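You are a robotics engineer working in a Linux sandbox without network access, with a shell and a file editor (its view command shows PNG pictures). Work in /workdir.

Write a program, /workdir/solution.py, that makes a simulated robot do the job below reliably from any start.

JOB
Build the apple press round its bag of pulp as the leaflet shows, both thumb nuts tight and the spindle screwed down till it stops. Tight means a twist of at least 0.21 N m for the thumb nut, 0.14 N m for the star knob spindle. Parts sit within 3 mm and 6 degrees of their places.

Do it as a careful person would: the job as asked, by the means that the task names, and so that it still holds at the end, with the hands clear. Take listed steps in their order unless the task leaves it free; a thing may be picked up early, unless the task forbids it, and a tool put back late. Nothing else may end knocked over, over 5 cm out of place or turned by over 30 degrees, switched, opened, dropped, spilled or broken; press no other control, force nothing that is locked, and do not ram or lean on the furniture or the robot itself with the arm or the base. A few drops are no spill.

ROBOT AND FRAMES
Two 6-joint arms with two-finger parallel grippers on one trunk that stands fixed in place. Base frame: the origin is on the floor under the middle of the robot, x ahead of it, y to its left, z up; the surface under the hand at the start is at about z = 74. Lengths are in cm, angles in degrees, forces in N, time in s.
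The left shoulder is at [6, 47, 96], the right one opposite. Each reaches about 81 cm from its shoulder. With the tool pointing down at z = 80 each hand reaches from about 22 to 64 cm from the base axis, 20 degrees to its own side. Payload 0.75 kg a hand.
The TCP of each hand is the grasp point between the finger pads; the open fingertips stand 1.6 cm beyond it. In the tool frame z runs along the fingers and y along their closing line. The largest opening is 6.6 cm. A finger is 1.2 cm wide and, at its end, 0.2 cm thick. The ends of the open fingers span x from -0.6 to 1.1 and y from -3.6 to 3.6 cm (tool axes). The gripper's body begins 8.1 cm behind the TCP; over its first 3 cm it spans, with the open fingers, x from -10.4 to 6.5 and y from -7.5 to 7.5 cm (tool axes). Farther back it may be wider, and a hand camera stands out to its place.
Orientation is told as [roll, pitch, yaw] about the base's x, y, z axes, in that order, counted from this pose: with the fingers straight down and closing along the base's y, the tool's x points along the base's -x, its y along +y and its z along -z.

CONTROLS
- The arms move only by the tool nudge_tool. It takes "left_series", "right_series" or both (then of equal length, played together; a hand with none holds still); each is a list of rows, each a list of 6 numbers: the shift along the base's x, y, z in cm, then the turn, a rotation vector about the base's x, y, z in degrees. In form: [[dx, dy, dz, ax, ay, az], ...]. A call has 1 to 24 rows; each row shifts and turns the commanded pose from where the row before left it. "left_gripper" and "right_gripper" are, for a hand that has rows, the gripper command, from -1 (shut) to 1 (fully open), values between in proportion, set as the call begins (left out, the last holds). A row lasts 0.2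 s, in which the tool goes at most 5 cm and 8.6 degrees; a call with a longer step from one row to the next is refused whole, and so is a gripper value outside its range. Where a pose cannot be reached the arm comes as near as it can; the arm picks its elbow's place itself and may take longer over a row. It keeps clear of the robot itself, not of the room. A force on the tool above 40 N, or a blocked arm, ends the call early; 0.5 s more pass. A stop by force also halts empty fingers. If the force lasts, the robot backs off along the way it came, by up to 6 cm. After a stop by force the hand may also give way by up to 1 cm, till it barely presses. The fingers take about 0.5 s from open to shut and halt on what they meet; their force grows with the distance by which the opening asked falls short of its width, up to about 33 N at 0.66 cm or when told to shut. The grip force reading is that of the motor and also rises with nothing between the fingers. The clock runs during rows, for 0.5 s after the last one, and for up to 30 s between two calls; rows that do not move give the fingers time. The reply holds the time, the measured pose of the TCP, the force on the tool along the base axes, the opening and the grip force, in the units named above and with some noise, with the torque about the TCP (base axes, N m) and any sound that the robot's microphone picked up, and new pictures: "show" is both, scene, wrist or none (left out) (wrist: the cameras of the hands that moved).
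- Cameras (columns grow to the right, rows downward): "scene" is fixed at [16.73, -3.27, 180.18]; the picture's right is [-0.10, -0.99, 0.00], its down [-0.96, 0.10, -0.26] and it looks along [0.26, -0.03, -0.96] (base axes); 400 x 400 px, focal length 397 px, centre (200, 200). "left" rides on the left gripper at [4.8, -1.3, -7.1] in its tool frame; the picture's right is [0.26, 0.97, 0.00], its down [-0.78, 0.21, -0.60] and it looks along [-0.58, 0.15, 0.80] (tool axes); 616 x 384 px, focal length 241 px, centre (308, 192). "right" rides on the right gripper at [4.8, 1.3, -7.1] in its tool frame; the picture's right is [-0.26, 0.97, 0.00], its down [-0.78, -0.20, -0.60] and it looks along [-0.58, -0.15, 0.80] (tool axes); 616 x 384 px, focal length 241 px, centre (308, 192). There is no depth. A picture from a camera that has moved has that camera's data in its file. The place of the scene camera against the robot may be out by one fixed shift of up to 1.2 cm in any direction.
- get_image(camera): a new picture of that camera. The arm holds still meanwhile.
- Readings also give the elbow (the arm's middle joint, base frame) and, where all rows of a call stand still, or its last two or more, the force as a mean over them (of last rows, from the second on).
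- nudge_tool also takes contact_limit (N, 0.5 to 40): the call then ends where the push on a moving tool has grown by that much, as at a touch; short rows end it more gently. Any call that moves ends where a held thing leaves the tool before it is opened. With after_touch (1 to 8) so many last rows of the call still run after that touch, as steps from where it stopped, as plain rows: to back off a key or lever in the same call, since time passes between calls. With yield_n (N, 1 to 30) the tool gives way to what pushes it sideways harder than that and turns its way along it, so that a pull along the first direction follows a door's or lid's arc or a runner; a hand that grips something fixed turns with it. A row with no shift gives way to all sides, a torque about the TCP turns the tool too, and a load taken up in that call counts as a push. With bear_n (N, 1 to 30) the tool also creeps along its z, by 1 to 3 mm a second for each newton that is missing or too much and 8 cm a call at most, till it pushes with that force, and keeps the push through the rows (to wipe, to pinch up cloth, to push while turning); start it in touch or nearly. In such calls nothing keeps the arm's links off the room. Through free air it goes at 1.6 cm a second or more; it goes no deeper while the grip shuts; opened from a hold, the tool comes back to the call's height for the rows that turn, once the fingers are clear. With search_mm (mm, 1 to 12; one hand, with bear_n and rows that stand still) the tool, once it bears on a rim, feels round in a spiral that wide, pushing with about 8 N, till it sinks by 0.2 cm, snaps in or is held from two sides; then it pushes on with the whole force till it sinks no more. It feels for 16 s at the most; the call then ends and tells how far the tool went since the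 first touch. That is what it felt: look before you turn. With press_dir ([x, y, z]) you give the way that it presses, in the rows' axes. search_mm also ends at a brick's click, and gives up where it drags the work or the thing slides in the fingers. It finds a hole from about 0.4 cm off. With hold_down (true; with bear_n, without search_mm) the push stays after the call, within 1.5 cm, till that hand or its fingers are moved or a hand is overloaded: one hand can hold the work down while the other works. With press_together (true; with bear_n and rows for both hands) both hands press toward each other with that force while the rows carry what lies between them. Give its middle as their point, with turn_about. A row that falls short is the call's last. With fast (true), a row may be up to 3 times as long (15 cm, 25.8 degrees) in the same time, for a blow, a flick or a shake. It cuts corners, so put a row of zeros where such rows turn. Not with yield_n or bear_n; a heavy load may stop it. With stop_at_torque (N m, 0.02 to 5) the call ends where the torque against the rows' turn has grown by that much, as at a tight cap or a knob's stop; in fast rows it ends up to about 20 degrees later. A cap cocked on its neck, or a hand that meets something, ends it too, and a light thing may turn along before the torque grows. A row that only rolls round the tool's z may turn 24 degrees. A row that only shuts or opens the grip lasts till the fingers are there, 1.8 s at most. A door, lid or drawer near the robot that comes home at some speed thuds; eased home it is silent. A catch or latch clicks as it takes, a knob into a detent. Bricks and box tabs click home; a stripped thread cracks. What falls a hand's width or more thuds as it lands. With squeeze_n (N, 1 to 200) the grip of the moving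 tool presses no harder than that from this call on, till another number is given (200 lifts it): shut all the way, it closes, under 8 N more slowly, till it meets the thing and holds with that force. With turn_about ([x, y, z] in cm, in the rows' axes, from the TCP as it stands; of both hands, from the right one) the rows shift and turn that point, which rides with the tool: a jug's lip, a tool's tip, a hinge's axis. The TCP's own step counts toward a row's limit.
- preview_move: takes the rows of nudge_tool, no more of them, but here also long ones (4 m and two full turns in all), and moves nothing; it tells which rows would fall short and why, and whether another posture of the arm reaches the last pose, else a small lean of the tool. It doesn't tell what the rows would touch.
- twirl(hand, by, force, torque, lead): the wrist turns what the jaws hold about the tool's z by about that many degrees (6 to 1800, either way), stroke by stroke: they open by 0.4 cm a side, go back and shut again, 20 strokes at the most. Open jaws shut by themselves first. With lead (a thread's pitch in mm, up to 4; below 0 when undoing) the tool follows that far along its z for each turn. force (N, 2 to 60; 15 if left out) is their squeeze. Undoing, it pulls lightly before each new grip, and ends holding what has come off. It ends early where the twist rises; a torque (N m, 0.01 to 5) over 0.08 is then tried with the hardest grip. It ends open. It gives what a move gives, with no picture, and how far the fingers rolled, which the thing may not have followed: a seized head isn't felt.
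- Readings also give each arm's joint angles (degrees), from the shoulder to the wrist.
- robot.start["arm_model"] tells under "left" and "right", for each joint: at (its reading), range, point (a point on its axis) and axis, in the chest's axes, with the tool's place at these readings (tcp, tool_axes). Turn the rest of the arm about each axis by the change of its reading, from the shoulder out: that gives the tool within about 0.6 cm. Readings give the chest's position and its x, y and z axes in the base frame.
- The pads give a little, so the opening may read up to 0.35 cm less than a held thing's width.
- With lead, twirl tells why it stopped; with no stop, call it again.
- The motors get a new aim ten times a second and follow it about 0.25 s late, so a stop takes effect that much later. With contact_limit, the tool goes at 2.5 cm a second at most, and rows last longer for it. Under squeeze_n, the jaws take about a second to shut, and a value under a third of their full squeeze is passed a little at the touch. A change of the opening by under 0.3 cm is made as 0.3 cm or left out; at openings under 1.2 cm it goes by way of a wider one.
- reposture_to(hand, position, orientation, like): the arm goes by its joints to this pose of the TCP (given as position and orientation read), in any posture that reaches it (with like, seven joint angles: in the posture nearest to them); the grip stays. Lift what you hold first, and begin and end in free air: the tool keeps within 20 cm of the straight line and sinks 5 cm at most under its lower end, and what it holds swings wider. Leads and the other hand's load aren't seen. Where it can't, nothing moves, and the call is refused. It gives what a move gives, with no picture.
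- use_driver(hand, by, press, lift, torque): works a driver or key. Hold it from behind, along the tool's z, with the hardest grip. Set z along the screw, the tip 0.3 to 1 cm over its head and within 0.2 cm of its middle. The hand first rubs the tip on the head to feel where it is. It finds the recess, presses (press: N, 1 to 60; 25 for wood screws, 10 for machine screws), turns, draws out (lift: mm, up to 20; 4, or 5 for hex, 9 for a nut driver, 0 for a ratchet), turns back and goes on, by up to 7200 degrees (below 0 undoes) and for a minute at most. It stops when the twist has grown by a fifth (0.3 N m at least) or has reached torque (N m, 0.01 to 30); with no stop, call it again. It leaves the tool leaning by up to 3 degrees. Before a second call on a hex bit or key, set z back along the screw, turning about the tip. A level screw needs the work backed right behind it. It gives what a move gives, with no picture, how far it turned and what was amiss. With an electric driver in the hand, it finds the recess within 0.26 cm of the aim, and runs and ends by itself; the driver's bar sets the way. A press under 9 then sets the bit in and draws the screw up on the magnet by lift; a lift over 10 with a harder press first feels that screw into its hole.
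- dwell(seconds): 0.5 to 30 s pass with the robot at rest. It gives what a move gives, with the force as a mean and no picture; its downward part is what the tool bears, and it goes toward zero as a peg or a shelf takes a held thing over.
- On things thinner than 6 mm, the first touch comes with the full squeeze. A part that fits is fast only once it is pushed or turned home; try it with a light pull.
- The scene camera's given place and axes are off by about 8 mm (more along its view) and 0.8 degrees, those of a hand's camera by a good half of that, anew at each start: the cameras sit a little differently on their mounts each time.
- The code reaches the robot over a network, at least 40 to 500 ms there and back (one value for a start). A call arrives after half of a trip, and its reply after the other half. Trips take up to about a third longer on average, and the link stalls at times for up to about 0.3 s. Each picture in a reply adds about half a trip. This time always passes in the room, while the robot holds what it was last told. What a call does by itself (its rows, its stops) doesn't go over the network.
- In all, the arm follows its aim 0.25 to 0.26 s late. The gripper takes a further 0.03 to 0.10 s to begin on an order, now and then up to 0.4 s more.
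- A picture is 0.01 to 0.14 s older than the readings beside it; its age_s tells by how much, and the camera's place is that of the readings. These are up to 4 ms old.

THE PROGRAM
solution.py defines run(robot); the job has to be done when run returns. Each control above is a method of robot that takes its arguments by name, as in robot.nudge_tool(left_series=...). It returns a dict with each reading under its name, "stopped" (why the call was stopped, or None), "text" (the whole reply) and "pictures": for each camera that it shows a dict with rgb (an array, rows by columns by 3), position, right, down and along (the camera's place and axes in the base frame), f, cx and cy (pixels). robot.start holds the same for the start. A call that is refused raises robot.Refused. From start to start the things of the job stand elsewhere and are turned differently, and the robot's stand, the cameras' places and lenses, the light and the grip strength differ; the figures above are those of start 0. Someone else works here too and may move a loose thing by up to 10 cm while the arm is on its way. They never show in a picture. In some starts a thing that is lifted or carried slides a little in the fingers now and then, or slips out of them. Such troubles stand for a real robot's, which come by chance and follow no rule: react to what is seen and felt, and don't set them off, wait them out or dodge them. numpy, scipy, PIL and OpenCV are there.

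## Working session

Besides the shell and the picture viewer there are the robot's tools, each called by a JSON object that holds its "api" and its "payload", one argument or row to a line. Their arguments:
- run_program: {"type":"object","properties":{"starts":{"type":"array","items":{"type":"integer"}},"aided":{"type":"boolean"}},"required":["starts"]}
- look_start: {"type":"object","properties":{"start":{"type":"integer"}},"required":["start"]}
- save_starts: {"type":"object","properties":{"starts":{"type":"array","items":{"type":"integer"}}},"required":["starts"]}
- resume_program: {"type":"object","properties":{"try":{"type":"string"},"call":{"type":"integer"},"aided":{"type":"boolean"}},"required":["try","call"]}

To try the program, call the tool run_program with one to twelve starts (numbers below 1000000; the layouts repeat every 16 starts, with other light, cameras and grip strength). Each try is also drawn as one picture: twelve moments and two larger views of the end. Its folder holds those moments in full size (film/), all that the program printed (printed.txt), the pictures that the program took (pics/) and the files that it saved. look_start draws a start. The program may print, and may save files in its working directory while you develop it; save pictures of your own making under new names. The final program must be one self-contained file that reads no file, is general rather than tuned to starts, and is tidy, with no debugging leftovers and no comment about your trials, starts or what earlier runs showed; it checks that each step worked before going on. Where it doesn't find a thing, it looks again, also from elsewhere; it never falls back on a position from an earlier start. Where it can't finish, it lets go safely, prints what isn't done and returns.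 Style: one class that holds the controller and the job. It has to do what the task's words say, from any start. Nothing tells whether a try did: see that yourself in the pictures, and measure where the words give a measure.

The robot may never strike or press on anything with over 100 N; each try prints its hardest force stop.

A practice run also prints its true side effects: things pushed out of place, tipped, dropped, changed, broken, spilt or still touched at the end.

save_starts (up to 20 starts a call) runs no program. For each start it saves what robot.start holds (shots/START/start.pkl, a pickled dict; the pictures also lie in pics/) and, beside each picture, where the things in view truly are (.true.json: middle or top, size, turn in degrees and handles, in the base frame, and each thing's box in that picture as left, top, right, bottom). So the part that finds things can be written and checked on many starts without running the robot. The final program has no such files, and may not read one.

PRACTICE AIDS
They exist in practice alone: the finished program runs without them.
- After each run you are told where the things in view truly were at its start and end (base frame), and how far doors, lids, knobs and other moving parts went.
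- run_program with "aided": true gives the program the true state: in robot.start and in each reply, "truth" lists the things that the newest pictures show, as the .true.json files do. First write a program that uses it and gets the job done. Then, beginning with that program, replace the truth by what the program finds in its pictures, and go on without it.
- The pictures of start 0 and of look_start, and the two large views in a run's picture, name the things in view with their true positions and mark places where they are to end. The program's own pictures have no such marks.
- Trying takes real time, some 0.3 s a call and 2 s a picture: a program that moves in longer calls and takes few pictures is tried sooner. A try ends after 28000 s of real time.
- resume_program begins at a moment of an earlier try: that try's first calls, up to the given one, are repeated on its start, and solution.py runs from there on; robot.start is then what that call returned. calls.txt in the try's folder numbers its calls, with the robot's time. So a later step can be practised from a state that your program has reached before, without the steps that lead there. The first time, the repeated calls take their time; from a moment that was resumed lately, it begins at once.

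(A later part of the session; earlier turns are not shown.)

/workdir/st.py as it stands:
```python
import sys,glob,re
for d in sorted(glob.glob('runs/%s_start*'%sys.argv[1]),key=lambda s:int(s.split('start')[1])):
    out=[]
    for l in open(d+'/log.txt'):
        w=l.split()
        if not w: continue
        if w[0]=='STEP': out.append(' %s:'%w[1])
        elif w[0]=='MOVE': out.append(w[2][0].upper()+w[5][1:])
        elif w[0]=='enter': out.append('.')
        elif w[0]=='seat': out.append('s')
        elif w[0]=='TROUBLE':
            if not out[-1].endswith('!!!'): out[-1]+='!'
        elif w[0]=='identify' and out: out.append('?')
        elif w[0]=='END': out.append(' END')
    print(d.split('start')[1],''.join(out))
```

{"api": "run_program", "payload": {
  "starts": [16,17,18,19,20,21,22,25,26,27,30,31],
  "aided": true
}}

```text
start 16: the program ran to its end; ended at 2524 s after 1379 calls; force stops 0; side effects: none; picture: runs/036_start16/film.png
truly, at the start (base frame, cm): stave middle [56.5, 26.0, 79.1], turned -90.0 degrees; stave middle [56.5, 20.2, 79.1], turned -90.0 degrees; stave middle [56.5, 14.4, 79.1], turned -90.0 degrees; stave middle [56.5, 8.6, 79.1], turned -90.0 degrees; stave middle [48.0, 26.0, 79.1], turned -90.0 degrees; stave middle [48.0, 20.2, 79.1], turned -90.0 degrees; stave middle [48.0, 14.4, 79.1], turned -90.0 degrees; stave middle [48.0, 8.6, 79.1], turned -90.0 degrees; stave middle [39.5, 26.0, 79.1], turned -90.0 degrees; stave middle [39.5, 20.2, 79.1], turned -90.0 degrees; steel hoop middle [32.5, -29.8, 75.8], turned 12.0 degrees; apple pulp bag middle [41.0, -44.1, 78.9], turned -95.0 degrees; pressing plate middle [50.5, -27.0, 76.8], turned -90.0 degrees; cross beam middle [58.5, -34.0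, 76.9], turned -90.0 degrees; black sleeve middle [31.5, 12.4, 76.7], turned 36.0 degrees; black sleeve middle [27.7, -2.3, 74.8], turned -91.0 degrees
truly, at the end (base frame, cm): stave middle [51.1, -12.2, 81.7], turned -144.0 degrees; stave middle [47.9, -13.3, 81.7], turned -180.0 degrees; stave middle [47.9, -2.7, 81.7], turned -1.0 degrees; stave middle [44.8, -12.3, 81.7], turned -36.0 degrees; stave middle [44.8, -3.8, 81.7], turned -144.0 degrees; stave middle [42.9, -9.6, 81.7], turned -72.0 degrees; stave middle [42.9, -6.4, 81.7], turned 72.0 degrees; steel hoop middle [47.8, -7.8, 85.5], turned 72.0 degrees; apple pulp bag middle [47.9, -7.8, 81.5], turned -65.0 degrees; pressing plate middle [47.9, -8.0, 85.2], turned -80.0 degrees; cross beam middle [47.9, -7.9, 90.1], turned -90.0 degrees; black sleeve middle [47.9, 1.8, 87.5], turned 128.0 degrees; black sleeve middle [47.9, -17.8, 87.5], turned -65.0 degrees; thumb nut middle [47.9, 1.8, 91.7], turned -114.0 degrees; thumb nut middle [47.9, -17.8, 91.7], turned -77.0 degrees; star knob spindle middle [47.9, -7.9, 90.9], turned 169.0 degrees
the stave isn't where it was; trying again
the stave isn't where it was; trying again
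The press is built, the nuts are tight and the spindle is screwed down.

start 17: the program ran to its end; ended at 2122 s after 1133 calls; force stops 0; side effects: none; picture: runs/036_start17/film.png
truly, at the start (base frame, cm): stave middle [56.5, 36.0, 79.1], turned -90.0 degrees; stave middle [56.5, 30.2, 79.1], turned -90.0 degrees; stave middle [56.5, 24.4, 79.1], turned -90.0 degrees; stave middle [56.5, 18.6, 79.1], turned -90.0 degrees; stave middle [48.0, 36.0, 79.1], turned -90.0 degrees; stave middle [48.0, 30.2, 79.1], turned -90.0 degrees; stave middle [48.0, 24.4, 79.1], turned -90.0 degrees; stave middle [48.0, 18.6, 79.1], turned -90.0 degrees; stave middle [39.5, 36.0, 79.1], turned -90.0 degrees; stave middle [39.5, 30.2, 79.1], turned -90.0 degrees; steel hoop middle [38.5, -19.5, 75.8], turned -90.0 degrees; apple pulp bag middle [36.6, -33.9, 78.9], turned -48.0 degrees; pressing plate middle [50.5, -17.0, 76.8], turned -90.0 degrees; cross beam middle [58.5, -24.0, 76.9], turned -90.0 degrees; black sleeve middle [34.3, 20.4, 76.7], turned -57.0 degrees; black sleeve middle [52.4, 18.6, 76.7], turned 25.0 degrees
truly, at the end (base frame, cm): stave middle [48.0, -3.3, 81.7], turned 0.0 degrees; stave middle [48.0, 7.3, 81.7], turned 0.0 degrees; stave middle [44.8, -2.2, 81.7], turned -36.0 degrees; stave middle [44.8, 6.3, 81.7], turned 36.0 degrees; stave middle [42.9, 0.3, 81.7], turned -71.0 degrees; stave middle [43.0, 3.7, 81.7], turned -107.0 degrees; steel hoop middle [47.8, 2.0, 85.5], turned -180.0 degrees; apple pulp bag middle [47.8, 1.9, 81.5], turned -144.0 degrees; pressing plate middle [47.9, 1.9, 85.2], turned -100.0 degrees; cross beam middle [47.9, 2.0, 90.1], turned -90.0 degrees; black sleeve middle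 [47.9, -7.7, 87.5], turned 66.0 degrees; thumb nut middle [48.0, 11.8, 91.7], turned -165.0 degrees; thumb nut middle [48.0, -7.8, 91.7], turned -69.0 degrees; star knob spindle middle [47.0, -41.5, 77.7], turned -36.0 degrees
the right arm stopped short: stopped in row 13 (right hand): the held thing left the tool; the commanded pose is now the measured one; trying again
the right arm stopped short: stopped in row 7 (right hand): the held thing left the tool; the commanded pose is now the measured one; trying again
neither hand can take the spindle to its place; trying again
neither hand can take the spindle to its place; trying again
neither hand can take the spindle to its place; trying again
neither hand can take the spindle to its place; trying again
neither hand can take the spindle to its place; trying again
neither hand can take the spindle to its place; trying again
neither hand can take the spindle to its place; trying again
neither hand can take the spindle to its place; trying again
neither hand can take the spindle to its place; trying again
neither hand can take the spindle to its place; trying again
neither hand can take the spindle to its place; trying again
Stopped: the spindle won't go into its place. Not done: spindle.

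start 18: the program ran to its end; ended at 2760 s after 1576 calls; force stops 0; side effects: none; picture: runs/036_start18/film.png
truly, at the start (base frame, cm): stave middle [61.5, 26.0, 79.1], turned -90.0 degrees; stave middle [61.5, 20.2, 79.1], turned -90.0 degrees; stave middle [61.5, 14.4, 79.1], turned -90.0 degrees; stave middle [61.5, 8.6, 79.1], turned -90.0 degrees; stave middle [53.0, 26.0, 79.1], turned -90.0 degrees; stave middle [53.0, 20.2, 79.1], turned -90.0 degrees; stave middle [53.0, 14.4, 79.1], turned -90.0 degrees; stave middle [53.0, 8.6, 79.1], turned -90.0 degrees; stave middle [44.5, 26.0, 79.1], turned -90.0 degrees; stave middle [44.5, 20.2, 79.1], turned -90.0 degrees; steel hoop middle [43.5, -29.5, 75.8], turned -90.0 degrees; apple pulp bag middle [43.5, -41.8, 78.9], turned -90.0 degrees; pressing plate middle [55.5, -27.0, 76.8], turned -90.0 degrees; cross beam middle [63.5, -34.0, 76.9], turned -90.0 degrees; black sleeve middle [66.5, 24.0, 76.7], turned -162.0 degrees; black sleeve middle [48.7, 11.6, 76.7], turned -64.0 degrees
truly, at the end (base frame, cm): stave middle [56.1, -12.2, 81.7], turned -144.0 degrees; stave middle [53.0, -13.3, 81.7], turned -179.0 degrees; stave middle [53.0, -2.8, 81.7], turned 0.0 degrees; stave middle [49.9, -12.4, 81.7], turned -36.0 degrees; stave middle [49.9, -3.7, 81.7], turned -144.0 degrees; stave middle [48.0, -9.6, 81.7], turned -72.0 degrees; stave middle [47.9, -6.4, 81.7], turned -109.0 degrees; steel hoop middle [52.8, -7.9, 85.5], turned -148.0 degrees; apple pulp bag middle [52.9, -8.1, 81.5], turned -142.0 degrees; pressing plate middle [52.7, -8.0, 85.2], turned -123.0 degrees; cross beam middle [52.9, -8.0, 90.1], turned -90.0 degrees; black sleeve middle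 [53.0, 1.8, 87.5], turned -170.0 degrees; black sleeve middle [53.0, -17.8, 87.5], turned -94.0 degrees; thumb nut middle [52.9, 1.8, 91.7], turned -143.0 degrees; thumb nut middle [53.0, -17.8, 91.7], turned -90.0 degrees; star knob spindle middle [52.9, -8.0, 90.9], turned 149.0 degrees
the stave has slid in the fingers; trying again
the stave isn't where it was; trying again
the stave isn't where it was; trying again
The press is built, the nuts are tight and the spindle is screwed down.

start 19: the program ran to its end; ended at 2402 s after 1467 calls; force stops 0; side effects: none; picture: runs/036_start19/film.png
truly, at the start (base frame, cm): stave middle [56.5, 26.0, 79.1], turned -90.0 degrees; stave middle [56.5, 20.2, 79.1], turned -90.0 degrees; stave middle [56.5, 14.4, 79.1], turned -90.0 degrees; stave middle [56.5, 8.6, 79.1], turned -90.0 degrees; stave middle [48.0, 26.0, 79.1], turned -90.0 degrees; stave middle [48.0, 20.2, 79.1], turned -90.0 degrees; stave middle [48.0, 14.4, 79.1], turned -90.0 degrees; stave middle [48.0, 8.6, 79.1], turned -90.0 degrees; stave middle [39.5, 26.0, 79.1], turned -90.0 degrees; stave middle [39.5, 20.2, 79.1], turned -90.0 degrees; steel hoop middle [38.5, -29.5, 75.8], turned -90.0 degrees; apple pulp bag middle [36.9, -51.9, 78.0], turned 19.0 degrees; pressing plate middle [50.5, -27.0, 76.8], turned -90.0 degrees; cross beam middle [58.5, -34.0, 76.9], turned -90.0 degrees; black sleeve middle [33.3, -0.2, 76.7], turned -68.0 degrees; black sleeve middle [61.5, 4.3, 76.7], turned -130.0 degrees
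truly, at the end (base frame, cm): stave middle [51.0, -12.6, 81.8], turned -145.0 degrees; stave middle [48.0, -13.7, 81.7], turned 179.0 degrees; stave middle [48.2, -3.2, 81.8], turned -1.0 degrees; stave middle [45.0, -12.6, 81.7], turned -37.0 degrees; stave middle [45.2, -4.0, 81.7], turned -145.0 degrees; stave middle [43.2, -9.9, 81.8], turned -73.0 degrees; stave middle [43.3, -6.6, 81.8], turned 71.0 degrees; steel hoop middle [47.5, -8.5, 85.5], turned -3.0 degrees; apple pulp bag middle [48.0, -8.3, 81.5], turned 38.0 degrees; pressing plate middle [47.9, -8.3, 85.2], turned -72.0 degrees; cross beam middle [48.2, -8.3, 90.1], turned -91.0 degrees; black sleeve middle [47.9, -18.2, 87.5], turned -104.0 degrees; black sleeve middle [48.4, 1.5, 87.5], turned -111.0 degrees; thumb nut middle [48.3, 1.4, 91.7], turned -44.0 degrees; thumb nut middle [48.0, -18.2, 91.7], turned 63.0 degrees; star knob spindle middle [48.2, -8.3, 90.9], turned -63.0 degrees
The press is built, the nuts are tight and the spindle is screwed down.

start 20: the program did not end by itself; ended at 160 s after 87 calls; force stops 0; side effects: none; picture: runs/036_start20/film.png
truly, at the start (base frame, cm): stave middle [61.5, 31.0, 79.1], turned -90.0 degrees; stave middle [61.5, 25.2, 79.1], turned -90.0 degrees; stave middle [61.5, 19.4, 79.1], turned -90.0 degrees; stave middle [61.5, 13.6, 79.1], turned -90.0 degrees; stave middle [53.0, 31.0, 79.1], turned -90.0 degrees; stave middle [53.0, 25.2, 79.1], turned -90.0 degrees; stave middle [53.0, 19.4, 79.1], turned -90.0 degrees; stave middle [53.0, 13.6, 79.1], turned -90.0 degrees; stave middle [44.5, 31.0, 79.1], turned -90.0 degrees; stave middle [44.5, 25.2, 79.1], turned -90.0 degrees; steel hoop middle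 [38.7, -25.7, 75.8], turned -170.0 degrees; apple pulp bag middle [41.8, -39.4, 78.9], turned 6.0 degrees; pressing plate middle [55.5, -22.0, 76.8], turned -90.0 degrees; cross beam middle [63.5, -29.0, 76.9], turned -90.0 degrees; black sleeve middle [32.7, 4.8, 74.8], turned 89.0 degrees; black sleeve middle [36.3, 32.9, 76.7], turned -111.0 degrees
truly, at the end (base frame, cm): stave middle [61.5, 31.0, 79.1], turned -90.0 degrees; stave middle [61.5, 25.2, 79.1], turned -90.0 degrees; stave middle [61.5, 19.4, 79.1], turned -90.0 degrees; stave middle [61.5, 13.6, 79.1], turned -90.0 degrees; stave middle [53.0, 31.0, 79.1], turned -90.0 degrees; stave middle [53.0, 25.2, 79.1], turned -90.0 degrees; stave middle [53.0, 19.4, 79.1], turned -90.0 degrees; stave middle [53.0, 13.6, 79.1], turned -90.0 degrees; stave middle [44.5, 31.0, 79.1], turned -90.0 degrees; stave middle [44.5, 25.2, 79.1], turned -90.0 degrees; steel hoop middle [38.7, -25.7, 75.8], turned -170.0 degrees; apple pulp bag middle [41.8, -39.4, 78.9], turned 6.0 degrees; pressing plate middle [55.5, -22.0, 76.8], turned -90.0 degrees; cross beam middle [63.5, -29.0, 76.9], turned -90.0 degrees; black sleeve middle [32.7, 4.8, 74.8], turned 89.0 degrees; black sleeve middle [36.3, 32.9, 76.7], turned -111.0 degrees

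start 21: the program did not end by itself; ended at 150 s after 88 calls; force stops 0; side effects: none; picture: runs/036_start21/film.png
truly, at the start (base frame, cm): stave middle [61.5, 26.0, 79.1], turned -90.0 degrees; stave middle [61.5, 20.2, 79.1], turned -90.0 degrees; stave middle [61.5, 14.4, 79.1], turned -90.0 degrees; stave middle [61.5, 8.6, 79.1], turned -90.0 degrees; stave middle [53.0, 26.0, 79.1], turned -90.0 degrees; stave middle [53.0, 20.2, 79.1], turned -90.0 degrees; stave middle [53.0, 14.4, 79.1], turned -90.0 degrees; stave middle [53.0, 8.6, 79.1], turned -90.0 degrees; stave middle [44.5, 26.0, 79.1], turned -90.0 degrees; stave middle [44.5, 20.2, 79.1], turned -90.0 degrees; steel hoop middle [41.9, -34.0, 75.8], turned -177.0 degrees; apple pulp bag middle [42.6, -52.1, 78.0], turned -40.0 degrees; pressing plate middle [55.5, -27.0, 76.8], turned -90.0 degrees; cross beam middle [63.5, -34.0, 76.9], turned -90.0 degrees; black sleeve middle [39.9, 5.1, 76.7], turned 156.0 degrees; black sleeve middle [69.8, 20.5, 74.8], turned 91.0 degrees
truly, at the end (base frame, cm): stave middle [61.5, 26.0, 79.1], turned -90.0 degrees; stave middle [61.5, 20.2, 79.1], turned -90.0 degrees; stave middle [61.5, 14.4, 79.1], turned -90.0 degrees; stave middle [61.5, 8.6, 79.1], turned -90.0 degrees; stave middle [53.0, 26.0, 79.1], turned -90.0 degrees; stave middle [53.0, 20.2, 79.1], turned -90.0 degrees; stave middle [53.0, 14.4, 79.1], turned -90.0 degrees; stave middle [53.0, 8.6, 79.1], turned -90.0 degrees; stave middle [44.5, 26.0, 79.1], turned -90.0 degrees; stave middle [44.5, 20.2, 79.1], turned -90.0 degrees; steel hoop middle [41.9, -34.0, 75.8], turned -177.0 degrees; apple pulp bag middle [42.6, -52.1, 78.0], turned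 -40.0 degrees; pressing plate middle [55.5, -27.0, 76.8], turned -90.0 degrees; cross beam middle [63.5, -34.0, 76.9], turned -90.0 degrees; black sleeve middle [39.9, 5.1, 76.7], turned 156.0 degrees; black sleeve middle [69.8, 20.5, 74.8], turned 91.0 degrees

start 22: the program ran to its end; ended at 1058 s after 628 calls; force stops 0; side effects: none; picture: runs/036_start22/film.png
truly, at the start (base frame, cm): stave middle [56.5, 36.0, 79.1], turned -90.0 degrees; stave middle [56.5, 30.2, 79.1], turned -90.0 degrees; stave middle [56.5, 24.4, 79.1], turned -90.0 degrees; stave middle [56.5, 18.6, 79.1], turned -90.0 degrees; stave middle [48.0, 36.0, 79.1], turned -90.0 degrees; stave middle [48.0, 30.2, 79.1], turned -90.0 degrees; stave middle [48.0, 24.4, 79.1], turned -90.0 degrees; stave middle [48.0, 18.6, 79.1], turned -90.0 degrees; stave middle [39.5, 36.0, 79.1], turned -90.0 degrees; stave middle [39.5, 30.2, 79.1], turned -90.0 degrees; steel hoop middle [38.5, -19.5, 75.8], turned -90.0 degrees; apple pulp bag middle [40.9, -36.0, 78.9], turned 93.0 degrees; pressing plate middle [50.5, -17.0, 76.8], turned -90.0 degrees; cross beam middle [58.5, -24.0, 76.9], turned -90.0 degrees; black sleeve middle [31.6, 43.5, 74.8], turned 180.0 degrees; black sleeve middle [40.6, 24.6, 76.7], turned -166.0 degrees
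truly, at the end (base frame, cm): stave middle [53.0, 0.3, 81.7], turned -108.0 degrees; stave middle [53.0, 3.7, 81.7], turned 108.0 degrees; stave middle [51.1, -2.3, 81.7], turned -144.0 degrees; stave middle [51.2, 6.3, 81.7], turned -36.0 degrees; stave middle [47.9, -3.3, 81.7], turned 0.0 degrees; stave middle [44.9, -2.3, 81.7], turned -37.0 degrees; stave middle [43.0, 0.4, 81.7], turned -72.0 degrees; stave middle [43.0, 3.7, 81.7], turned -108.0 degrees; steel hoop middle [47.9, 2.0, 85.5], turned 0.0 degrees; apple pulp bag middle [48.1, 2.0, 81.5], turned -176.0 degrees; pressing plate middle [47.9, 1.9, 85.2], turned -100.0 degrees; cross beam middle [58.5, -24.0, 76.9], turned -90.0 degrees; black sleeve middle [31.6, 43.5, 74.8], turned 180.0 degrees; black sleeve middle [40.6, 24.6, 76.7], turned -165.0 degrees; thumb nut middle [33.0, 34.0, 75.7], turned -90.0 degrees; thumb nut middle [29.0, 18.2, 75.0], turned -149.0 degrees
neither hand can take the sleeve to its place; trying again
neither hand can take the sleeve to its place; trying again
neither hand can take the sleeve to its place; trying again
neither hand can take the sleeve to its place; trying again
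neither hand can take the sleeve to its place; trying again
neither hand can take the sleeve to its place; trying again
neither hand can take the sleeve to its place; trying again
neither hand can take the sleeve to its place; trying again
neither hand can take the sleeve to its place; trying again
neither hand can take the sleeve to its place; trying again
neither hand can take the sleeve to its place; trying again
neither hand can take the sleeve to its place; trying again
Stopped: the sleeve won't go into its place. Not done: sleeve, sleeve, beam, nut, nut, spindle.

start 25: the program ran to its end; ended at 2541 s after 1429 calls; force stops 0; side effects: none; picture: runs/036_start25/film.png
truly, at the start (base frame, cm): stave middle [51.5, 21.0, 79.1], turned -90.0 degrees; stave middle [51.5, 15.2, 79.1], turned -90.0 degrees; stave middle [51.5, 9.4, 79.1], turned -90.0 degrees; stave middle [51.5, 3.6, 79.1], turned -90.0 degrees; stave middle [43.0, 21.0, 79.1], turned -90.0 degrees; stave middle [43.0, 15.2, 79.1], turned -90.0 degrees; stave middle [43.0, 9.4, 79.1], turned -90.0 degrees; stave middle [43.0, 3.6, 79.1], turned -90.0 degrees; stave middle [34.5, 21.0, 79.1], turned -90.0 degrees; stave middle [34.5, 15.2, 79.1], turned -90.0 degrees; steel hoop middle [33.5, -34.5, 75.8], turned -90.0 degrees; apple pulp bag middle [33.5, -46.8, 78.9], turned -90.0 degrees; pressing plate middle [45.5, -32.0, 76.8], turned -90.0 degrees; cross beam middle [53.5, -39.0, 76.9], turned -90.0 degrees; black sleeve middle [47.6, 2.9, 76.7], turned -159.0 degrees; black sleeve middle [56.7, 23.4, 76.7], turned -98.0 degrees
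truly, at the end (base frame, cm): stave middle [47.9, -14.7, 81.7], turned -108.0 degrees; stave middle [46.0, -17.3, 81.7], turned -143.0 degrees; stave middle [43.0, -18.3, 81.7], turned -179.0 degrees; stave middle [43.0, -7.7, 81.7], turned -179.0 degrees; stave middle [39.8, -17.3, 81.7], turned -36.0 degrees; stave middle [39.8, -8.8, 81.7], turned -144.0 degrees; stave middle [38.0, -14.6, 81.7], turned -71.0 degrees; stave middle [37.9, -11.4, 81.7], turned 70.0 degrees; steel hoop middle [42.9, -12.9, 85.5], turned -48.0 degrees; apple pulp bag middle [42.9, -13.0, 81.5], turned -59.0 degrees; pressing plate middle [42.8, -13.0, 85.2], turned -68.0 degrees; cross beam middle [42.9, -13.1, 90.1], turned -90.0 degrees; black sleeve middle [42.9, -22.8, 87.5], turned 128.0 degrees; black sleeve middle [42.9, -3.2, 87.5], turned -166.0 degrees; thumb nut middle [43.0, -3.2, 91.7], turned -131.0 degrees; thumb nut middle [43.0, -22.8, 91.7], turned -105.0 degrees
the stave has slid in the fingers; trying again
the stave has slid in the fingers; trying again
the right arm stopped short: stopped in row 2 (right hand): the held thing left the tool; the commanded pose is now the measured one; trying again
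The press is built, the nuts are tight and the spindle is screwed down.

start 26: the simulator could not run this start; take another

start 27: the program did not end by itself; ended at 151 s after 88 calls; force stops 0; side effects: none; picture: runs/036_start27/film.png
truly, at the start (base frame, cm): stave middle [61.5, 31.0, 79.1], turned -90.0 degrees; stave middle [61.5, 25.2, 79.1], turned -90.0 degrees; stave middle [61.5, 19.4, 79.1], turned -90.0 degrees; stave middle [61.5, 13.6, 79.1], turned -90.0 degrees; stave middle [53.0, 31.0, 79.1], turned -90.0 degrees; stave middle [53.0, 25.2, 79.1], turned -90.0 degrees; stave middle [53.0, 19.4, 79.1], turned -90.0 degrees; stave middle [53.0, 13.6, 79.1], turned -90.0 degrees; stave middle [44.5, 31.0, 79.1], turned -90.0 degrees; stave middle [44.5, 25.2, 79.1], turned -90.0 degrees; steel hoop middle [43.5, -24.5, 75.8], turned -90.0 degrees; apple pulp bag middle [39.5, -40.8, 78.9], turned -81.0 degrees; pressing plate middle [55.5, -22.0, 76.8], turned -90.0 degrees; cross beam middle [63.5, -29.0, 76.9], turned -90.0 degrees; black sleeve middle [47.9, 18.5, 76.7], turned 150.0 degrees; black sleeve middle [64.1, 26.6, 76.7], turned -179.0 degrees
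truly, at the end (base frame, cm): stave middle [61.5, 31.0, 79.1], turned -90.0 degrees; stave middle [61.5, 25.2, 79.1], turned -90.0 degrees; stave middle [61.5, 19.4, 79.1], turned -90.0 degrees; stave middle [61.5, 13.6, 79.1], turned -90.0 degrees; stave middle [53.0, 31.0, 79.1], turned -90.0 degrees; stave middle [53.0, 25.2, 79.1], turned -90.0 degrees; stave middle [53.0, 19.4, 79.1], turned -90.0 degrees; stave middle [53.0, 13.6, 79.1], turned -90.0 degrees; stave middle [44.5, 31.0, 79.1], turned -90.0 degrees; stave middle [44.5, 25.2, 79.1], turned -90.0 degrees; steel hoop middle [43.5, -24.5, 75.8], turned -90.0 degrees; apple pulp bag middle [39.5, -40.8, 78.9], turned -81.0 degrees; pressing plate middle [55.5, -22.0, 76.8], turned -90.0 degrees; cross beam middle [63.5, -29.0, 76.9], turned -90.0 degrees; black sleeve middle [47.9, 18.5, 76.7], turned 150.0 degrees; thumb nut middle [38.0, 24.3, 75.7], turned 117.0 degrees

start 30: the program ran to its end; ended at 3016 s after 1507 calls; force stops 0; side effects: none; picture: runs/036_start30/film.png
truly, at the start (base frame, cm): stave middle [61.5, 31.0, 79.1], turned -90.0 degrees; stave middle [61.5, 25.2, 79.1], turned -90.0 degrees; stave middle [61.5, 19.4, 79.1], turned -90.0 degrees; stave middle [61.5, 13.6, 79.1], turned -90.0 degrees; stave middle [53.0, 31.0, 79.1], turned -90.0 degrees; stave middle [53.0, 25.2, 79.1], turned -90.0 degrees; stave middle [53.0, 19.4, 79.1], turned -90.0 degrees; stave middle [53.0, 13.6, 79.1], turned -90.0 degrees; stave middle [44.5, 31.0, 79.1], turned -90.0 degrees; stave middle [44.5, 25.2, 79.1], turned -90.0 degrees; steel hoop middle [39.3, -26.9, 75.8], turned -69.0 degrees; apple pulp bag middle [53.4, -49.5, 78.0], turned 62.0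 degrees; pressing plate middle [55.5, -22.0, 76.8], turned -90.0 degrees; cross beam middle [63.5, -29.0, 76.9], turned -90.0 degrees; black sleeve middle [56.1, 14.6, 76.7], turned -44.0 degrees; black sleeve middle [36.1, 28.2, 76.7], turned 2.0 degrees
truly, at the end (base frame, cm): stave middle [58.0, -4.6, 81.7], turned -107.0 degrees; stave middle [56.1, -7.2, 81.7], turned -144.0 degrees; stave middle [49.8, -7.2, 81.7], turned -36.0 degrees; stave middle [47.9, -4.6, 81.7], turned -72.0 degrees; stave middle [47.9, -1.3, 81.7], turned -107.0 degrees; steel hoop middle [52.8, -3.1, 85.5], turned 41.0 degrees; apple pulp bag middle [53.0, -2.8, 81.5], turned 153.0 degrees; pressing plate middle [52.9, -3.0, 85.2], turned -141.0 degrees; cross beam middle [52.9, -3.1, 90.1], turned -90.0 degrees; thumb nut middle [52.9, 6.8, 91.7], turned -88.0 degrees; thumb nut middle [53.0, -12.8, 91.7], turned 92.0 degrees; star knob spindle middle [52.9, -3.1, 90.9], turned 130.0 degrees
the sleeve isn't where it was; trying again
the spindle isn't where it was; trying again
The press is built, the nuts are tight and the spindle is screwed down.

start 31: the program ran to its end; ended at 1255 s after 761 calls; force stops 0; side effects: none; picture: runs/036_start31/film.png
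truly, at the start (base frame, cm): stave middle [56.5, 26.0, 79.1], turned -90.0 degrees; stave middle [56.5, 20.2, 79.1], turned -90.0 degrees; stave middle [56.5, 14.4, 79.1], turned -90.0 degrees; stave middle [56.5, 8.6, 79.1], turned -90.0 degrees; stave middle [48.0, 26.0, 79.1], turned -90.0 degrees; stave middle [48.0, 20.2, 79.1], turned -90.0 degrees; stave middle [48.0, 14.4, 79.1], turned -90.0 degrees; stave middle [48.0, 8.6, 79.1], turned -90.0 degrees; stave middle [39.5, 26.0, 79.1], turned -90.0 degrees; stave middle [39.5, 20.2, 79.1], turned -90.0 degrees; steel hoop middle [32.6, -34.0, 75.8], turned 118.0 degrees; apple pulp bag middle [41.7, -52.5, 78.0], turned -157.0 degrees; pressing plate middle [50.5, -27.0, 76.8], turned -90.0 degrees; cross beam middle [58.5, -34.0, 76.9], turned -90.0 degrees; black sleeve middle [53.4, 14.0, 76.7], turned -106.0 degrees; black sleeve middle [35.3, -18.4, 76.7], turned 85.0 degrees
truly, at the end (base frame, cm): stave middle [53.0, -9.6, 81.7], turned -106.0 degrees; stave middle [53.4, -6.3, 81.8], turned -72.0 degrees; stave middle [51.1, -12.3, 81.7], turned -144.0 degrees; stave middle [51.1, -3.7, 81.7], turned -36.0 degrees; stave middle [48.0, -13.3, 81.7], turned -180.0 degrees; stave middle [48.0, -2.8, 81.7], turned 0.0 degrees; stave middle [45.0, -12.3, 81.7], turned -36.0 degrees; stave middle [44.9, -3.8, 81.7], turned -144.0 degrees; stave middle [43.0, -9.6, 81.7], turned -73.0 degrees; stave middle [43.0, -6.3, 81.7], turned 73.0 degrees; steel hoop middle [48.1, -8.0, 86.1], turned -144.0 degrees; apple pulp bag middle [41.7, -52.5, 78.0], turned -157.0 degrees; pressing plate middle [50.5, -27.0, 76.8], turned -90.0 degrees; cross beam middle [58.5, -34.0, 76.9], turned -90.0 degrees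; black sleeve middle [53.4, 14.0, 76.7], turned -106.0 degrees; black sleeve middle [35.3, -18.4, 76.7], turned 85.0 degrees
Stopped: the hoop is nowhere to be seen. Not done: hoop, bag, plate, sleeve, sleeve, beam, nut, nut, spindle.
```

```bash
cd /workdir; python st.py 036; free -m | head -2; cat /sys/fs/cgroup/memory.max /sys/fs/cgroup/memory.peak /sys/fs/cgroup/memory.events 2>/dev/null; tail -n 2 runs/036_start2[017]/log.txt | cut -c1-150; ./lf 036 16 "STEP 18" 70 150 | grep -v "^part\|^  \[s\|  !"
```

```text
16  0:L36.sR24.ss 1:L36.sR24.s 2:L36.sR6.s 3:L30.sR24.s 4:L24.sR12.s 5:L48..s 6:L48.s 7:L36.s 8:L30!L30!L30.ss 9:L36..s 10:R0.s 11:R12.s 12:R12.s 13:?L24.s 14:R66.s 15:R18.s 16:L30.s 17:L12.sR0.s 18:R48.s END
17  0:L30.s 1:L18.s 2:L30.s 3:L12.s 4:L48.s 5:L12.s 6:L24.s 7:L12.s 8:L12....ss 9:L12.s 10:R24.ss 11:R36!?R36.s 12:R30.s 13:L6.s 14:L42.s 15:R42.s 16:L6.s 17:L42.s 18:R48!??!!! END
18  0:L42.sR48.s 1:L42.ssR36.s 2:L36.sR12.s 3:L36.sR30.s 4:L36.sR36.s 5:L60!L58...ss 6:L60!L60!L54..ss.......ss 7:L36.s 8:L48.sR18...s 9:L48.s 10:R12.s 11:R24.ss 12:R24.s 13:?L36.ss 14:L18.sR18.s 15:R30.ss 16:L36.s 17:R36.s 18:R48.ss END
19  0:L36.sR24.s 1:L36..sR18.s 2:L36.sR6.s 3:L30.sR24.s 4:L30.sR12.s 5:L48..s 6:L54.s 7:L36.s 8:L30.s 9:L36..s 10:?R0.s 11:R12.ss 12:R12.s 13:L42.s 14:R12.s 15:R18....s 16:L30.s 17:R6.s 18:R54.....s END
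20 
21 
22  0:L30.s 1:L18.ss 2:L30.s 3:L12.s 4:L48.s 5:L12.s 6:L24.s 7:L12.s 8:L18.s 9:L12.s 10:R24.s 11:R36.ss.sL24.ss 12:R30.ss 13:!!! END
25  0:L30.sR6.s 1:L30.sR12.s 2:L30.sR6.s 3:L36.sR0.s 4:L30.sR12.s 5:L48.s 6:L54.s 7:L36...s 8:L36.s 9:L48!L25!L47.ss.s 10:???R0!?R0.s 11:R0.s 12:R0.s 13:?L30.s 14:L18.sR6.s 15:R0.s 16:L30.s 17:R6.s 18:R72.s END
26  0:L30
27 
30  0:L30.ssL60.ss 1:L30.sR36.s 2:L30.sL54.s 3:L30.sR36.s 4:L24.sR36.s 5:L42.s 6:L48.s 7:L36.s 8:L30.s 9:L30.s 10:?R24.s 11:R30.sR30.s 12:R30.s 13:?L30.s 14:L0!????L30.sR18.s 15:R36.s 16:L30.s 17:R18.s 18:R48!R42.s END
31  0:L36.sR30....s 1:L36.ssR24.s 2:L36.sR6.s 3:L30.sR24.s 4:L30.sR12.s 5:L48.s 6:L48.s 7:L36.s 8:L30.ss 9:L36.s 10:R0.ss???????? END
               total        used        free      shared  buff/cache   available
Mem:            3984         378        2810          13        1031        3606
==> runs/036_start20/log.txt <==
calibration left [0.87 0.83 0.88 0.83 0.83 0.83 0.81 0.   0.84 0.83 0.   0.82] 10
calibration left [0.87 0.83 0.89 0.83 0.83 0.83 0.82 0.   0.83 0.82 0.   0.82] 10

==> runs/036_start21/log.txt <==
calibration left [0.77 0.74 0.78 0.74 0.78 0.75 0.7  0.   0.73 0.76 0.   0.71] 10
calibration left [0.77 0.75 0.78 0.74 0.78 0.75 0.7  0.   0.74 0.76 0.   0.72] 10

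==> runs/036_start27/log.txt <==
calibration right [0.75 0.79 0.73 0.75 0.66 0.69 0.62 0.   0.   0.   0.   0.79] 2
calibration right [0.75 0.79 0.73 0.77 0.67 0.7  0.7  0.   0.   0.   0.   0.79] 7
STEP 18 spindle
MOVE spindle right w4.90 h7.47 t48 cost 3.1 drop 0.00 [  5.3 -38.4   3.2]->[ 0.   0.  14.8]
at [-0.01  0.   -0.19] [-0.01  0.   -0.19] shut 4.8 4.9 [ 0.11 -0.08  0.18]
lift [-0.01  0.01 -0.25] 4.8 [ 3.4  0.9 -6.1]
watch 2.3288238395614105 251 [ 10.28 -13.82 -12.01] -0.17856146982208534
grip [ 0.02 -0.04  0.26  0.5  -0.33 -0.66] 0.62 203
enter [0. 0. 0.] [0. 0. 0.] [-0.1   0.03 -0.06] [2.7 2.  2.2]
grip [-0.25  0.09  0.25  0.14 -0.11 -0.22] 0.58 157
seat [ 0.15  0.11 -0.  ] [-0.9 -3.3  5.1]
ARC right 126 11 18.00000000035271
Z 0 [ 0.15  0.13 14.8 ]
stroke [0.11 0.03 0.04] w 4.42 4.28 turned 126 tw -0.02 0.11 [-6.3 -8.8 -0.3] None
stroke [0.02 0.06 0.25] w 4.34 4.28 turned 125 tw -0.15 0.13 [-5.8 -7.  -0.8] None
stroke [ 0.    0.09 -0.2 ] w 4.32 4.28 turned 126 tw -0.03 0.11 [-5.  -6.8  0.4] None
Z 3 [ 0.15  0.13 14.48]
stroke [0.02 0.09 0.02] w 4.40 4.28 turned 126 tw 0.06 0.10 [-7.3 -9.1  0.2] None
stroke [-0.04  0.03  0.01] w 4.40 4.28 turned 126 tw -0.01 0.15 [-7.2 -8.7 -0.6] None
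stroke [0.02 0.1  0.08] w 4.38 4.28 turned 125 tw -0.01 0.15 [-7.7 -8.8 -0.8] None
Z 6 [ 0.15  0.13 14.17]
stroke [0.   0.07 0.04] w 4.40 4.28 turned 126 tw 0.01 0.12 [-6.1 -8.   0. ] None
stroke [ 0.06  0.07 -0.04] w 4.40 4.28 turned 126 tw -0.03 0.12 [-6.6 -7.4 -0.6] None
stroke [-0.07 -0.01 -0.14] w 4.36 4.28 turned 126 tw -0.04 0.12 [-5.1 -7.3 -1.9] None
Z 9 [ 0.15  0.13 13.85]
stroke [0.06 0.05 0.13] w 4.38 4.28 turned 126 tw -0.04 0.17 [-6.7 -8.4 -0.5] None
stroke [ 0.01  0.07 -0.15] w 4.40 4.28 turned 126 tw -0.06 0.10 [-6.3 -7.9  1.2] None
stroke [ 0.02  0.07 -0.1 ] w 4.42 4.28 turned 125 tw -0.04 0.37 [-7.  -9.   0.7] None
Z 12 [ 0.15  0.13 13.54]
stroke [ 0.06  0.07 -0.13] w 4.36 4.32 turned 7 tw -0.09 -0.07 [-8.2 -4.9 -0.6] True
Z 13 [ 0.15  0.13 13.53]
stroke [-0.03  0.09 -0.02] w 4.36 4.36 turned 8 tw -0.15 -0.06 [-7.9 -5.9  0.1] True
CHECKPOINT step18 1375 cpu 253 clock 2515.2
END calls 1379 wall 2393 cpu 253
```

```bash
cd /workdir; grep -c TRUE runs/036_start*/log.txt | tr '\n' ' '; echo; ./lf 036 18 "STEP 17" 120 130 | grep -v "^part\|^  \[s\|  !" | grep -B1 -A1 "TRUE" | tail -24; for k in 18 19 25 30; do ./lf 036 $k "STEP 18" 120 130 | grep "^stroke\|TRUE\|^Z"| tail -7; done
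```

```text
runs/036_start16/log.txt:0 runs/036_start17/log.txt:0 runs/036_start18/log.txt:0 runs/036_start19/log.txt:0 runs/036_start20/log.txt:0 runs/036_start21/log.txt:0 runs/036_start22/log.txt:0 runs/036_start25/log.txt:0 runs/036_start26/log.txt:0 runs/036_start27/log.txt:0 runs/036_start30/log.txt:0 runs/036_start31/log.txt:0 
stroke [ 0.04  0.05 -0.2 ] w 4.28 4.28 turned 120 tw 0.03 0.11 [-4.4 -7.1 -2.1] None
stroke [0.02 0.06 0.  ] w 4.27 4.28 turned 120 tw -0.12 0.14 [-6.4 -8.4 -3.4] None
stroke [ 0.07  0.02 -0.06] w 4.28 4.27 turned 120 tw 0.06 0.39 [-5.5 -7.8 -1.9] None
Z 12 [-0.27 -0.05 13.43]
stroke [ 0.02  0.07 -0.03] w 4.28 4.30 turned 14 tw -0.09 -0.20 [-4.  -0.7 -3.2] True
Z 13 [-0.27 -0.06 13.25]
stroke [0.04 0.06 0.24] w 4.67 4.35 turned 16 tw -0.02 -0.07 [-4.5 -1.3  0. ] True
stroke [-0.01  0.03 -0.06] w 4.39 4.30 turned 126 tw -0.02 0.09 [-4.5 -7.4 -0.6] None
Z 9 [ 0.38 -0.24 13.87]
stroke [ 0.03  0.09 -0.01] w 4.42 4.30 turned 126 tw 0.02 0.12 [-4.1 -8.5 -0.5] None
stroke [ 0.1   0.02 -0.02] w 4.42 4.30 turned 126 tw -0.04 0.12 [-2.6 -6.5  0. ] None
stroke [ 0.04  0.08 -0.08] w 4.39 4.35 turned 113 tw -0.00 -0.14 [5.  6.2 6. ] True
Z 12 [ 0.38 -0.24 13.57]
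stroke [-0.04  0.07  0.14] w 4.51 4.53 turned 1 tw 0.03 -0.11 [-6.5 -4.7  0.1] True
stroke [0.05 0.09 0.02] w 4.29 4.29 turned 126 tw -0.01 0.07 [ 5.4  4.6 -0.1] None
stroke [-0.1  -0.   -0.14] w 4.33 4.29 turned 126 tw 0.00 0.09 [ 7.   6.5 -0.9] None
stroke [-0.09 -0.03 -0.13] w 4.38 4.29 turned 125 tw -0.04 0.24 [8.6 5.3 0.4] None
Z 12 [ 0.16  0.03 13.5 ]
stroke [ 0.   -0.   -0.04] w 4.40 4.31 turned 20 tw -0.08 -0.21 [-7.  -3.6 -4.9] True
Z 13 [ 0.16  0.03 13.48]
stroke [ 0.04  0.04 -0.09] w 4.80 4.31 turned 20 tw -0.09 -0.17 [-5.8 -4.7 -0.6] True
stroke [0.02 0.1  0.18] w 4.68 4.32 turned 96 tw -0.11 0.11 [-3.8 -7.4  0.5] None
stroke [ 0.03 -0.03 -0.16] w 4.75 4.37 turned 96 tw -0.06 0.08 [-5.8 -8.1 -0.3] None
stroke [-0.04  0.02 -0.11] w 4.92 4.92 turned 96 tw -0.04 0.29 [-2.9 -7.9  0.8] None
Z 15 [-0.23 -0.02 13.5 ]
stroke [ 0.07  0.04 -0.23] w 4.49 4.30 turned 21 tw -0.16 -0.19 [-4.  -0.5 -0.3] True
Z 16 [-0.23 -0.02 13.49]
stroke [ 0.02  0.02 -0.  ] w 4.85 4.30 turned 22 tw 0.07 -0.08 [-4.6 -1.8  0. ] True
```

View /workdir/runs/036_start19/film.png

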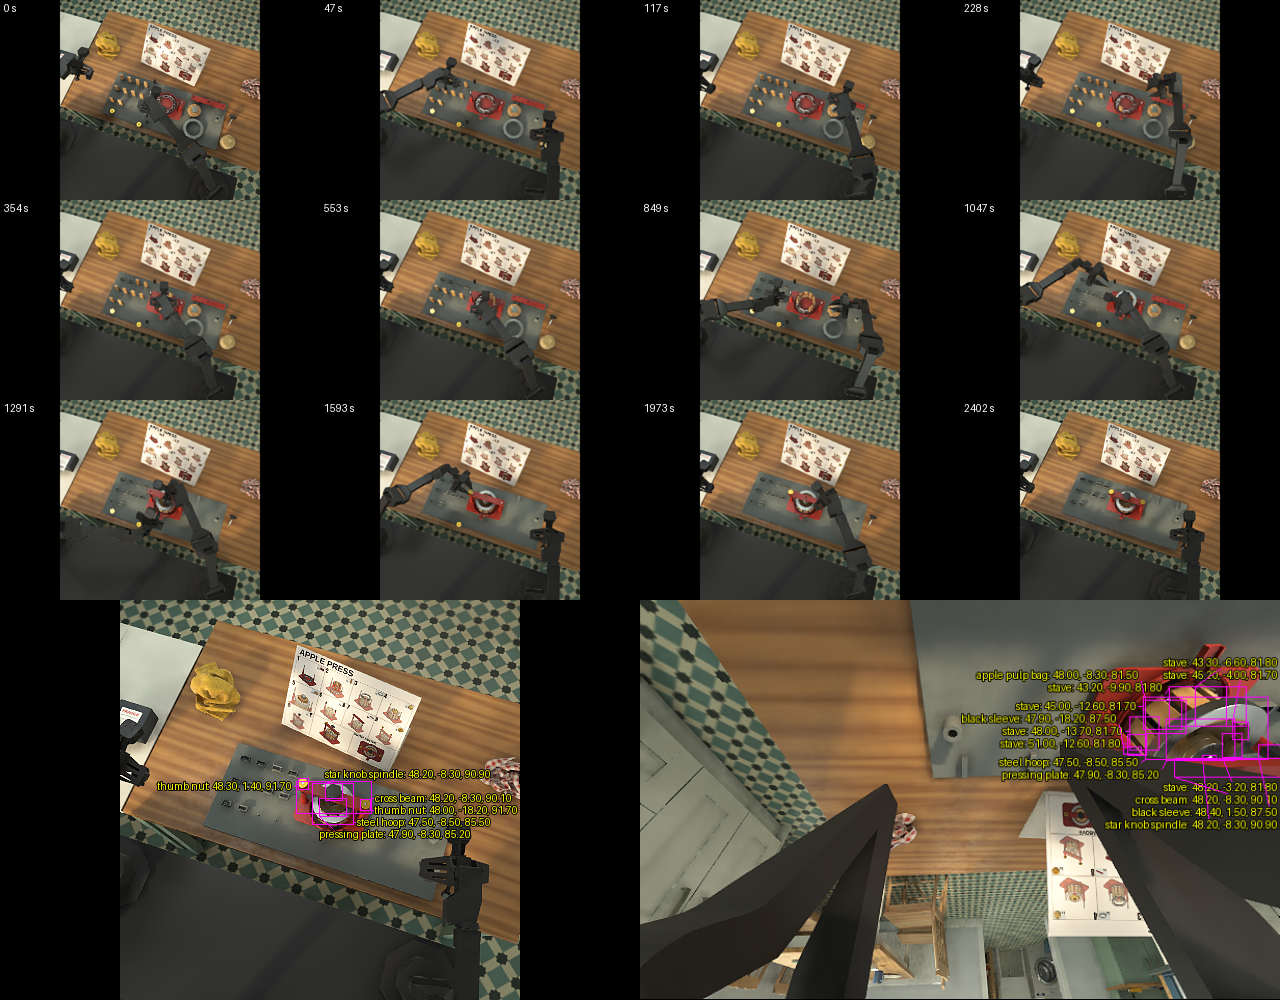

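```bash
cd /workdir; cat lf; for p in "STEP 10" "STEP 15" ; do ./lf 036 19 "$p" 17 150; done;  ./lf 036 19 "STEP 16" 200 150 | grep "^Z\|True\|^part\|ARC\|STEP\|enter\|push" | cut -c1-120 | awk '!/^part/ || NR%3==0' | head -60
```

```text
#!/bin/bash
# lf RUN START FROMPATTERN [lines] [width]
d=$(ls -d /workdir/runs/$1*_start$2); awk "/$3/{f=1} f" $d/log.txt | grep -v "^  fix\|^  \[s" | cut -c1-${5:-170} | head -n ${4:-60}
STEP 10 hoop
identify hoop True True w 1.07 s 0.86 c 0.32 255 2 [ -9.48 -21.53   1.68] [-0.   -0.01  1.  ]
MOVE hoop right w1.82 h2.15 t0 cost 1.4 drop 0.00 [ -9.5 -21.5   0.8]->[ 0.   0.  10.6]
part [ 0.01 -0.03  0.04 -0.41 -0.8  -0.01] 0.71 143
at [-0.   -0.03 -0.12] [-0.   -0.03 -0.12] shut 1.66 1.82 [-0.    0.01  0.12]
lift [ 0.1  -0.07 -0.05] 1.66 [-0.5 -0.1 -5.2]
watch 2.7631129408036346 122 [ -2.84 -22.5  -10.52] -0.14800850554924452
grip [-0.01  0.01 -0.06  0.28  0.93 -0.28] 0.74 311
enter [0. 0. 0.] [0. 0. 0.] [0.04 0.12 0.07] [1.  0.8 0.3]
grip [ 0.   -0.    0.   -0.07 -0.15  0.03] 0.75 308
seat [-0.05 -0.02 -0.04] [1.7 1.4 2.6]
part [-0.06 -0.02 -0.05  0.15 -0.09 -0.  ] 0.79 367
CHECKPOINT step10 658 cpu 204 clock 1050.6
STEP 11 bag
MOVE bag right w2.35 h8.18 t12 cost 1.1 drop 0.00 [-10.7 -44.    0. ]->[0.  0.  3.5]
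part [-0.1  -0.03  0.01  0.31  0.07  0.  ] 0.53 90
at [0.13 0.04 0.03] [-0.05  0.02 -0.07] shut 2.32 2.35 [ 0.07 -0.02  0.08]
STEP 15 beam
MOVE beam right w3.20 h1.93 t18 cost 1.4 drop 0.00 [ 10.8 -26.    2.1]->[ 0.   0.  15.3]
part [-0.27 -0.21  0.02  0.3   0.19 -0.22] 0.84 99
at [ 0.02 -0.01 -0.07] [ 0.02 -0.01 -0.07] shut 3.17 3.2 [0.07 0.07 0.08]
lift [0.37 0.1  0.87] 3.17 [10.5  0.7 -7.5]
watch 2.961011959286651 396 [20.12 -2.68 -5.4 ] 0.1579988755865663
grip [ 0.02 -0.07 -0.05 -1.09 -0.14  0.46] 0.82 262
enter [0. 0. 0.] [0. 0. 0.] [-0.08  0.07 -0.5 ] [3.6 2.1 7.1]
  push [-0.09  0.07 -0.49] [2.8 0.4 8.9]
enter [-0.05  0.04  0.  ] [0. 0. 0.] [-0.08  0.09 -0.5 ] [3.8 0.3 5.6]
  push [-0.08  0.08 -0.49] [ 3.4 -0.4  8.4]
enter [-0.1   0.09  0.  ] [0. 0. 0.] [ 0.03 -0.02 -0.61] [1.6 0.2 2.8]
  push [-0.08  0.04 -0.55] [ 3.5 -0.1  9.8]
grip [ 0.03  0.   -0.04 -0.06  0.2   0.11] 0.78 261
enter [0. 0. 0.] [0. 0. 0.] [0.06 0.15 0.31] [ 1.5  0.2 -1.4]
grip [-0.02 -0.    0.01 -0.15  0.01  0.  ] 0.78 245
seat [-0.02 -0.02  0.01] [ 1.7 -1.   5.7]
STEP 16 nut
enter [0. 0. 0.] [0. 0. 0.] [ 0.01 -0.06 -0.12] [ 0.9 -1.3  1.9]
ARC left 126 11 48.00000000010319
part [ 0.    0.01  0.   -0.19 -0.33  0.  ] 0.74 86
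Z 0 [ 0.01  9.77 17.62]
Z 3 [-0.01  9.77 17.52]
Z 6 [-0.02  9.78 17.37]
part [ 0.02  0.   -0.01  0.19 -0.03  0.  ] 0.75 86
Z 9 [-0.    9.78 17.23]
Z 12 [-0.01  9.78 17.08]
Z 15 [-0.02  9.79 16.95]
stroke [ 0.01  0.03 -0.15] w 2.90 2.71 turned 18 tw -0.03 -0.30 [-2.3  5.9 -2. ] True
Z 18 [-0.01  9.8  16.88]
stroke [-0.05 -0.08  0.19] w 2.90 2.74 turned 20 tw -0.02 -0.21 [-1.2  5.3 -0.2] True
STEP 17 nut
enter [0. 0. 0.] [0. 0. 0.] [-0.    0.06  0.01] [-0.3  0.1  1.7]
ARC right 126 11 18.00000000035271
part [-0.02 -0.    0.02 -0.03 -0.16 -0.  ] 0.72 72
Z 0 [ 0.   -9.82 17.65]
Z 3 [ 0.02 -9.8  17.49]
Z 6 [ 0.03 -9.8  17.34]
part [ 0.01  0.01 -0.01  0.08  0.32  0.  ] 0.63 72
Z 9 [ 0.04 -9.79 17.2 ]
Z 12 [ 0.03 -9.78 17.07]
Z 15 [ 0.03 -9.78 16.93]
part [-0.02 -0.    0.01 -0.14 -0.01 -0.  ] 0.7 72
Z 18 [ 0.   -9.78 16.88]
stroke [0.06 0.06 0.11] w 2.92 2.76 turned 21 tw -0.10 -0.11 [-8.2 -3.7  0.1] True
part [-0.02 -0.04 -0.   -0.11 -0.31  0.  ] 0.75 73
Z 19 [-0.02 -9.82 16.87]
stroke [ 0.02  0.04 -0.04] w 2.92 2.76 turned 25 tw -0.11 -0.06 [-8.3 -4.1 -0.2] True
part [-0.04 -0.03  0.02 -0.22 -0.06  0.  ] 0.72 72
Z 21 [-0.05 -9.85 16.89]
Z 24 [-0.05 -9.85 16.87]
Z 27 [-0.05 -9.85 16.87]
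stroke [0.03 0.04 0.03] w 2.78 2.74 turned 20 tw -0.01 -0.41 [-8.  -2.9 -0.1] True
Z 28 [-0.05 -9.85 16.87]
stroke [ 0.02 -0.01 -0.02] w 2.92 2.74 turned 23 tw 0.04 -0.25 [-8.4 -2.9  0.6] True
STEP 18 spindle
enter [0. 0. 0.] [0. 0. 0.] [-0.11 -0.17 -0.69] [-1.  -0.9  5.9]
  push [-0.13 -0.34 -0.7 ] [ 0.3 -1.   8.6]
enter [-0.08 -0.2   0.  ] [0. 0. 0.] [-0.06  0.13 -0.69] [ 0.4 -1.3  5.9]
  push [-0.09 -0.09 -0.67] [ 2.2 -0.7  9.3]
enter [-0.13 -0.25  0.  ] [0. 0. 0.] [ 0.16  0.04 -0.7 ] [ 0.  -0.6  6.1]
  push [ 0.14 -0.03 -0.7 ] [-2.3 -2.1  9.5]
enter [0. 0. 0.] [0. 0. 0.] [-0.17 -0.07 -0.64] [ 0.3 -0.1  5.3]
  push [-0.17 -0.3  -0.64] [-1.3 -1.6  8.7]
enter [-0.1  -0.18  0.  ] [-0.07  0.14  0.  ] [-0.15  0.06 -0.65] [ 0.4 -1.3  6.2]
  push [-0.39  0.25  0.13] [3.7 1.7 2.5]
ARC right 126 11 18.00000000035271
part [ 0.   -0.01 -0.04 -0.01 -0.14  0.  ] 0.34 65
Z 0 [ 0.38 -0.24 14.82]
Z 3 [ 0.38 -0.24 14.51]
Z 6 [ 0.38 -0.24 14.19]
part [-0.02 -0.   -0.45  0.04 -0.6   0.  ] 0.35 56
Z 9 [ 0.38 -0.24 13.87]
stroke [ 0.04  0.08 -0.08] w 4.39 4.35 turned 113 tw -0.00 -0.14 [5.  6.2 6. ] True
part [-0.    0.01 -0.06 -0.32  0.1   0.  ] 0.28 55
Z 12 [ 0.38 -0.24 13.57]
stroke [-0.04  0.07  0.14] w 4.51 4.53 turned 1 tw 0.03 -0.11 [-6.5 -4.7  0.1] True
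```

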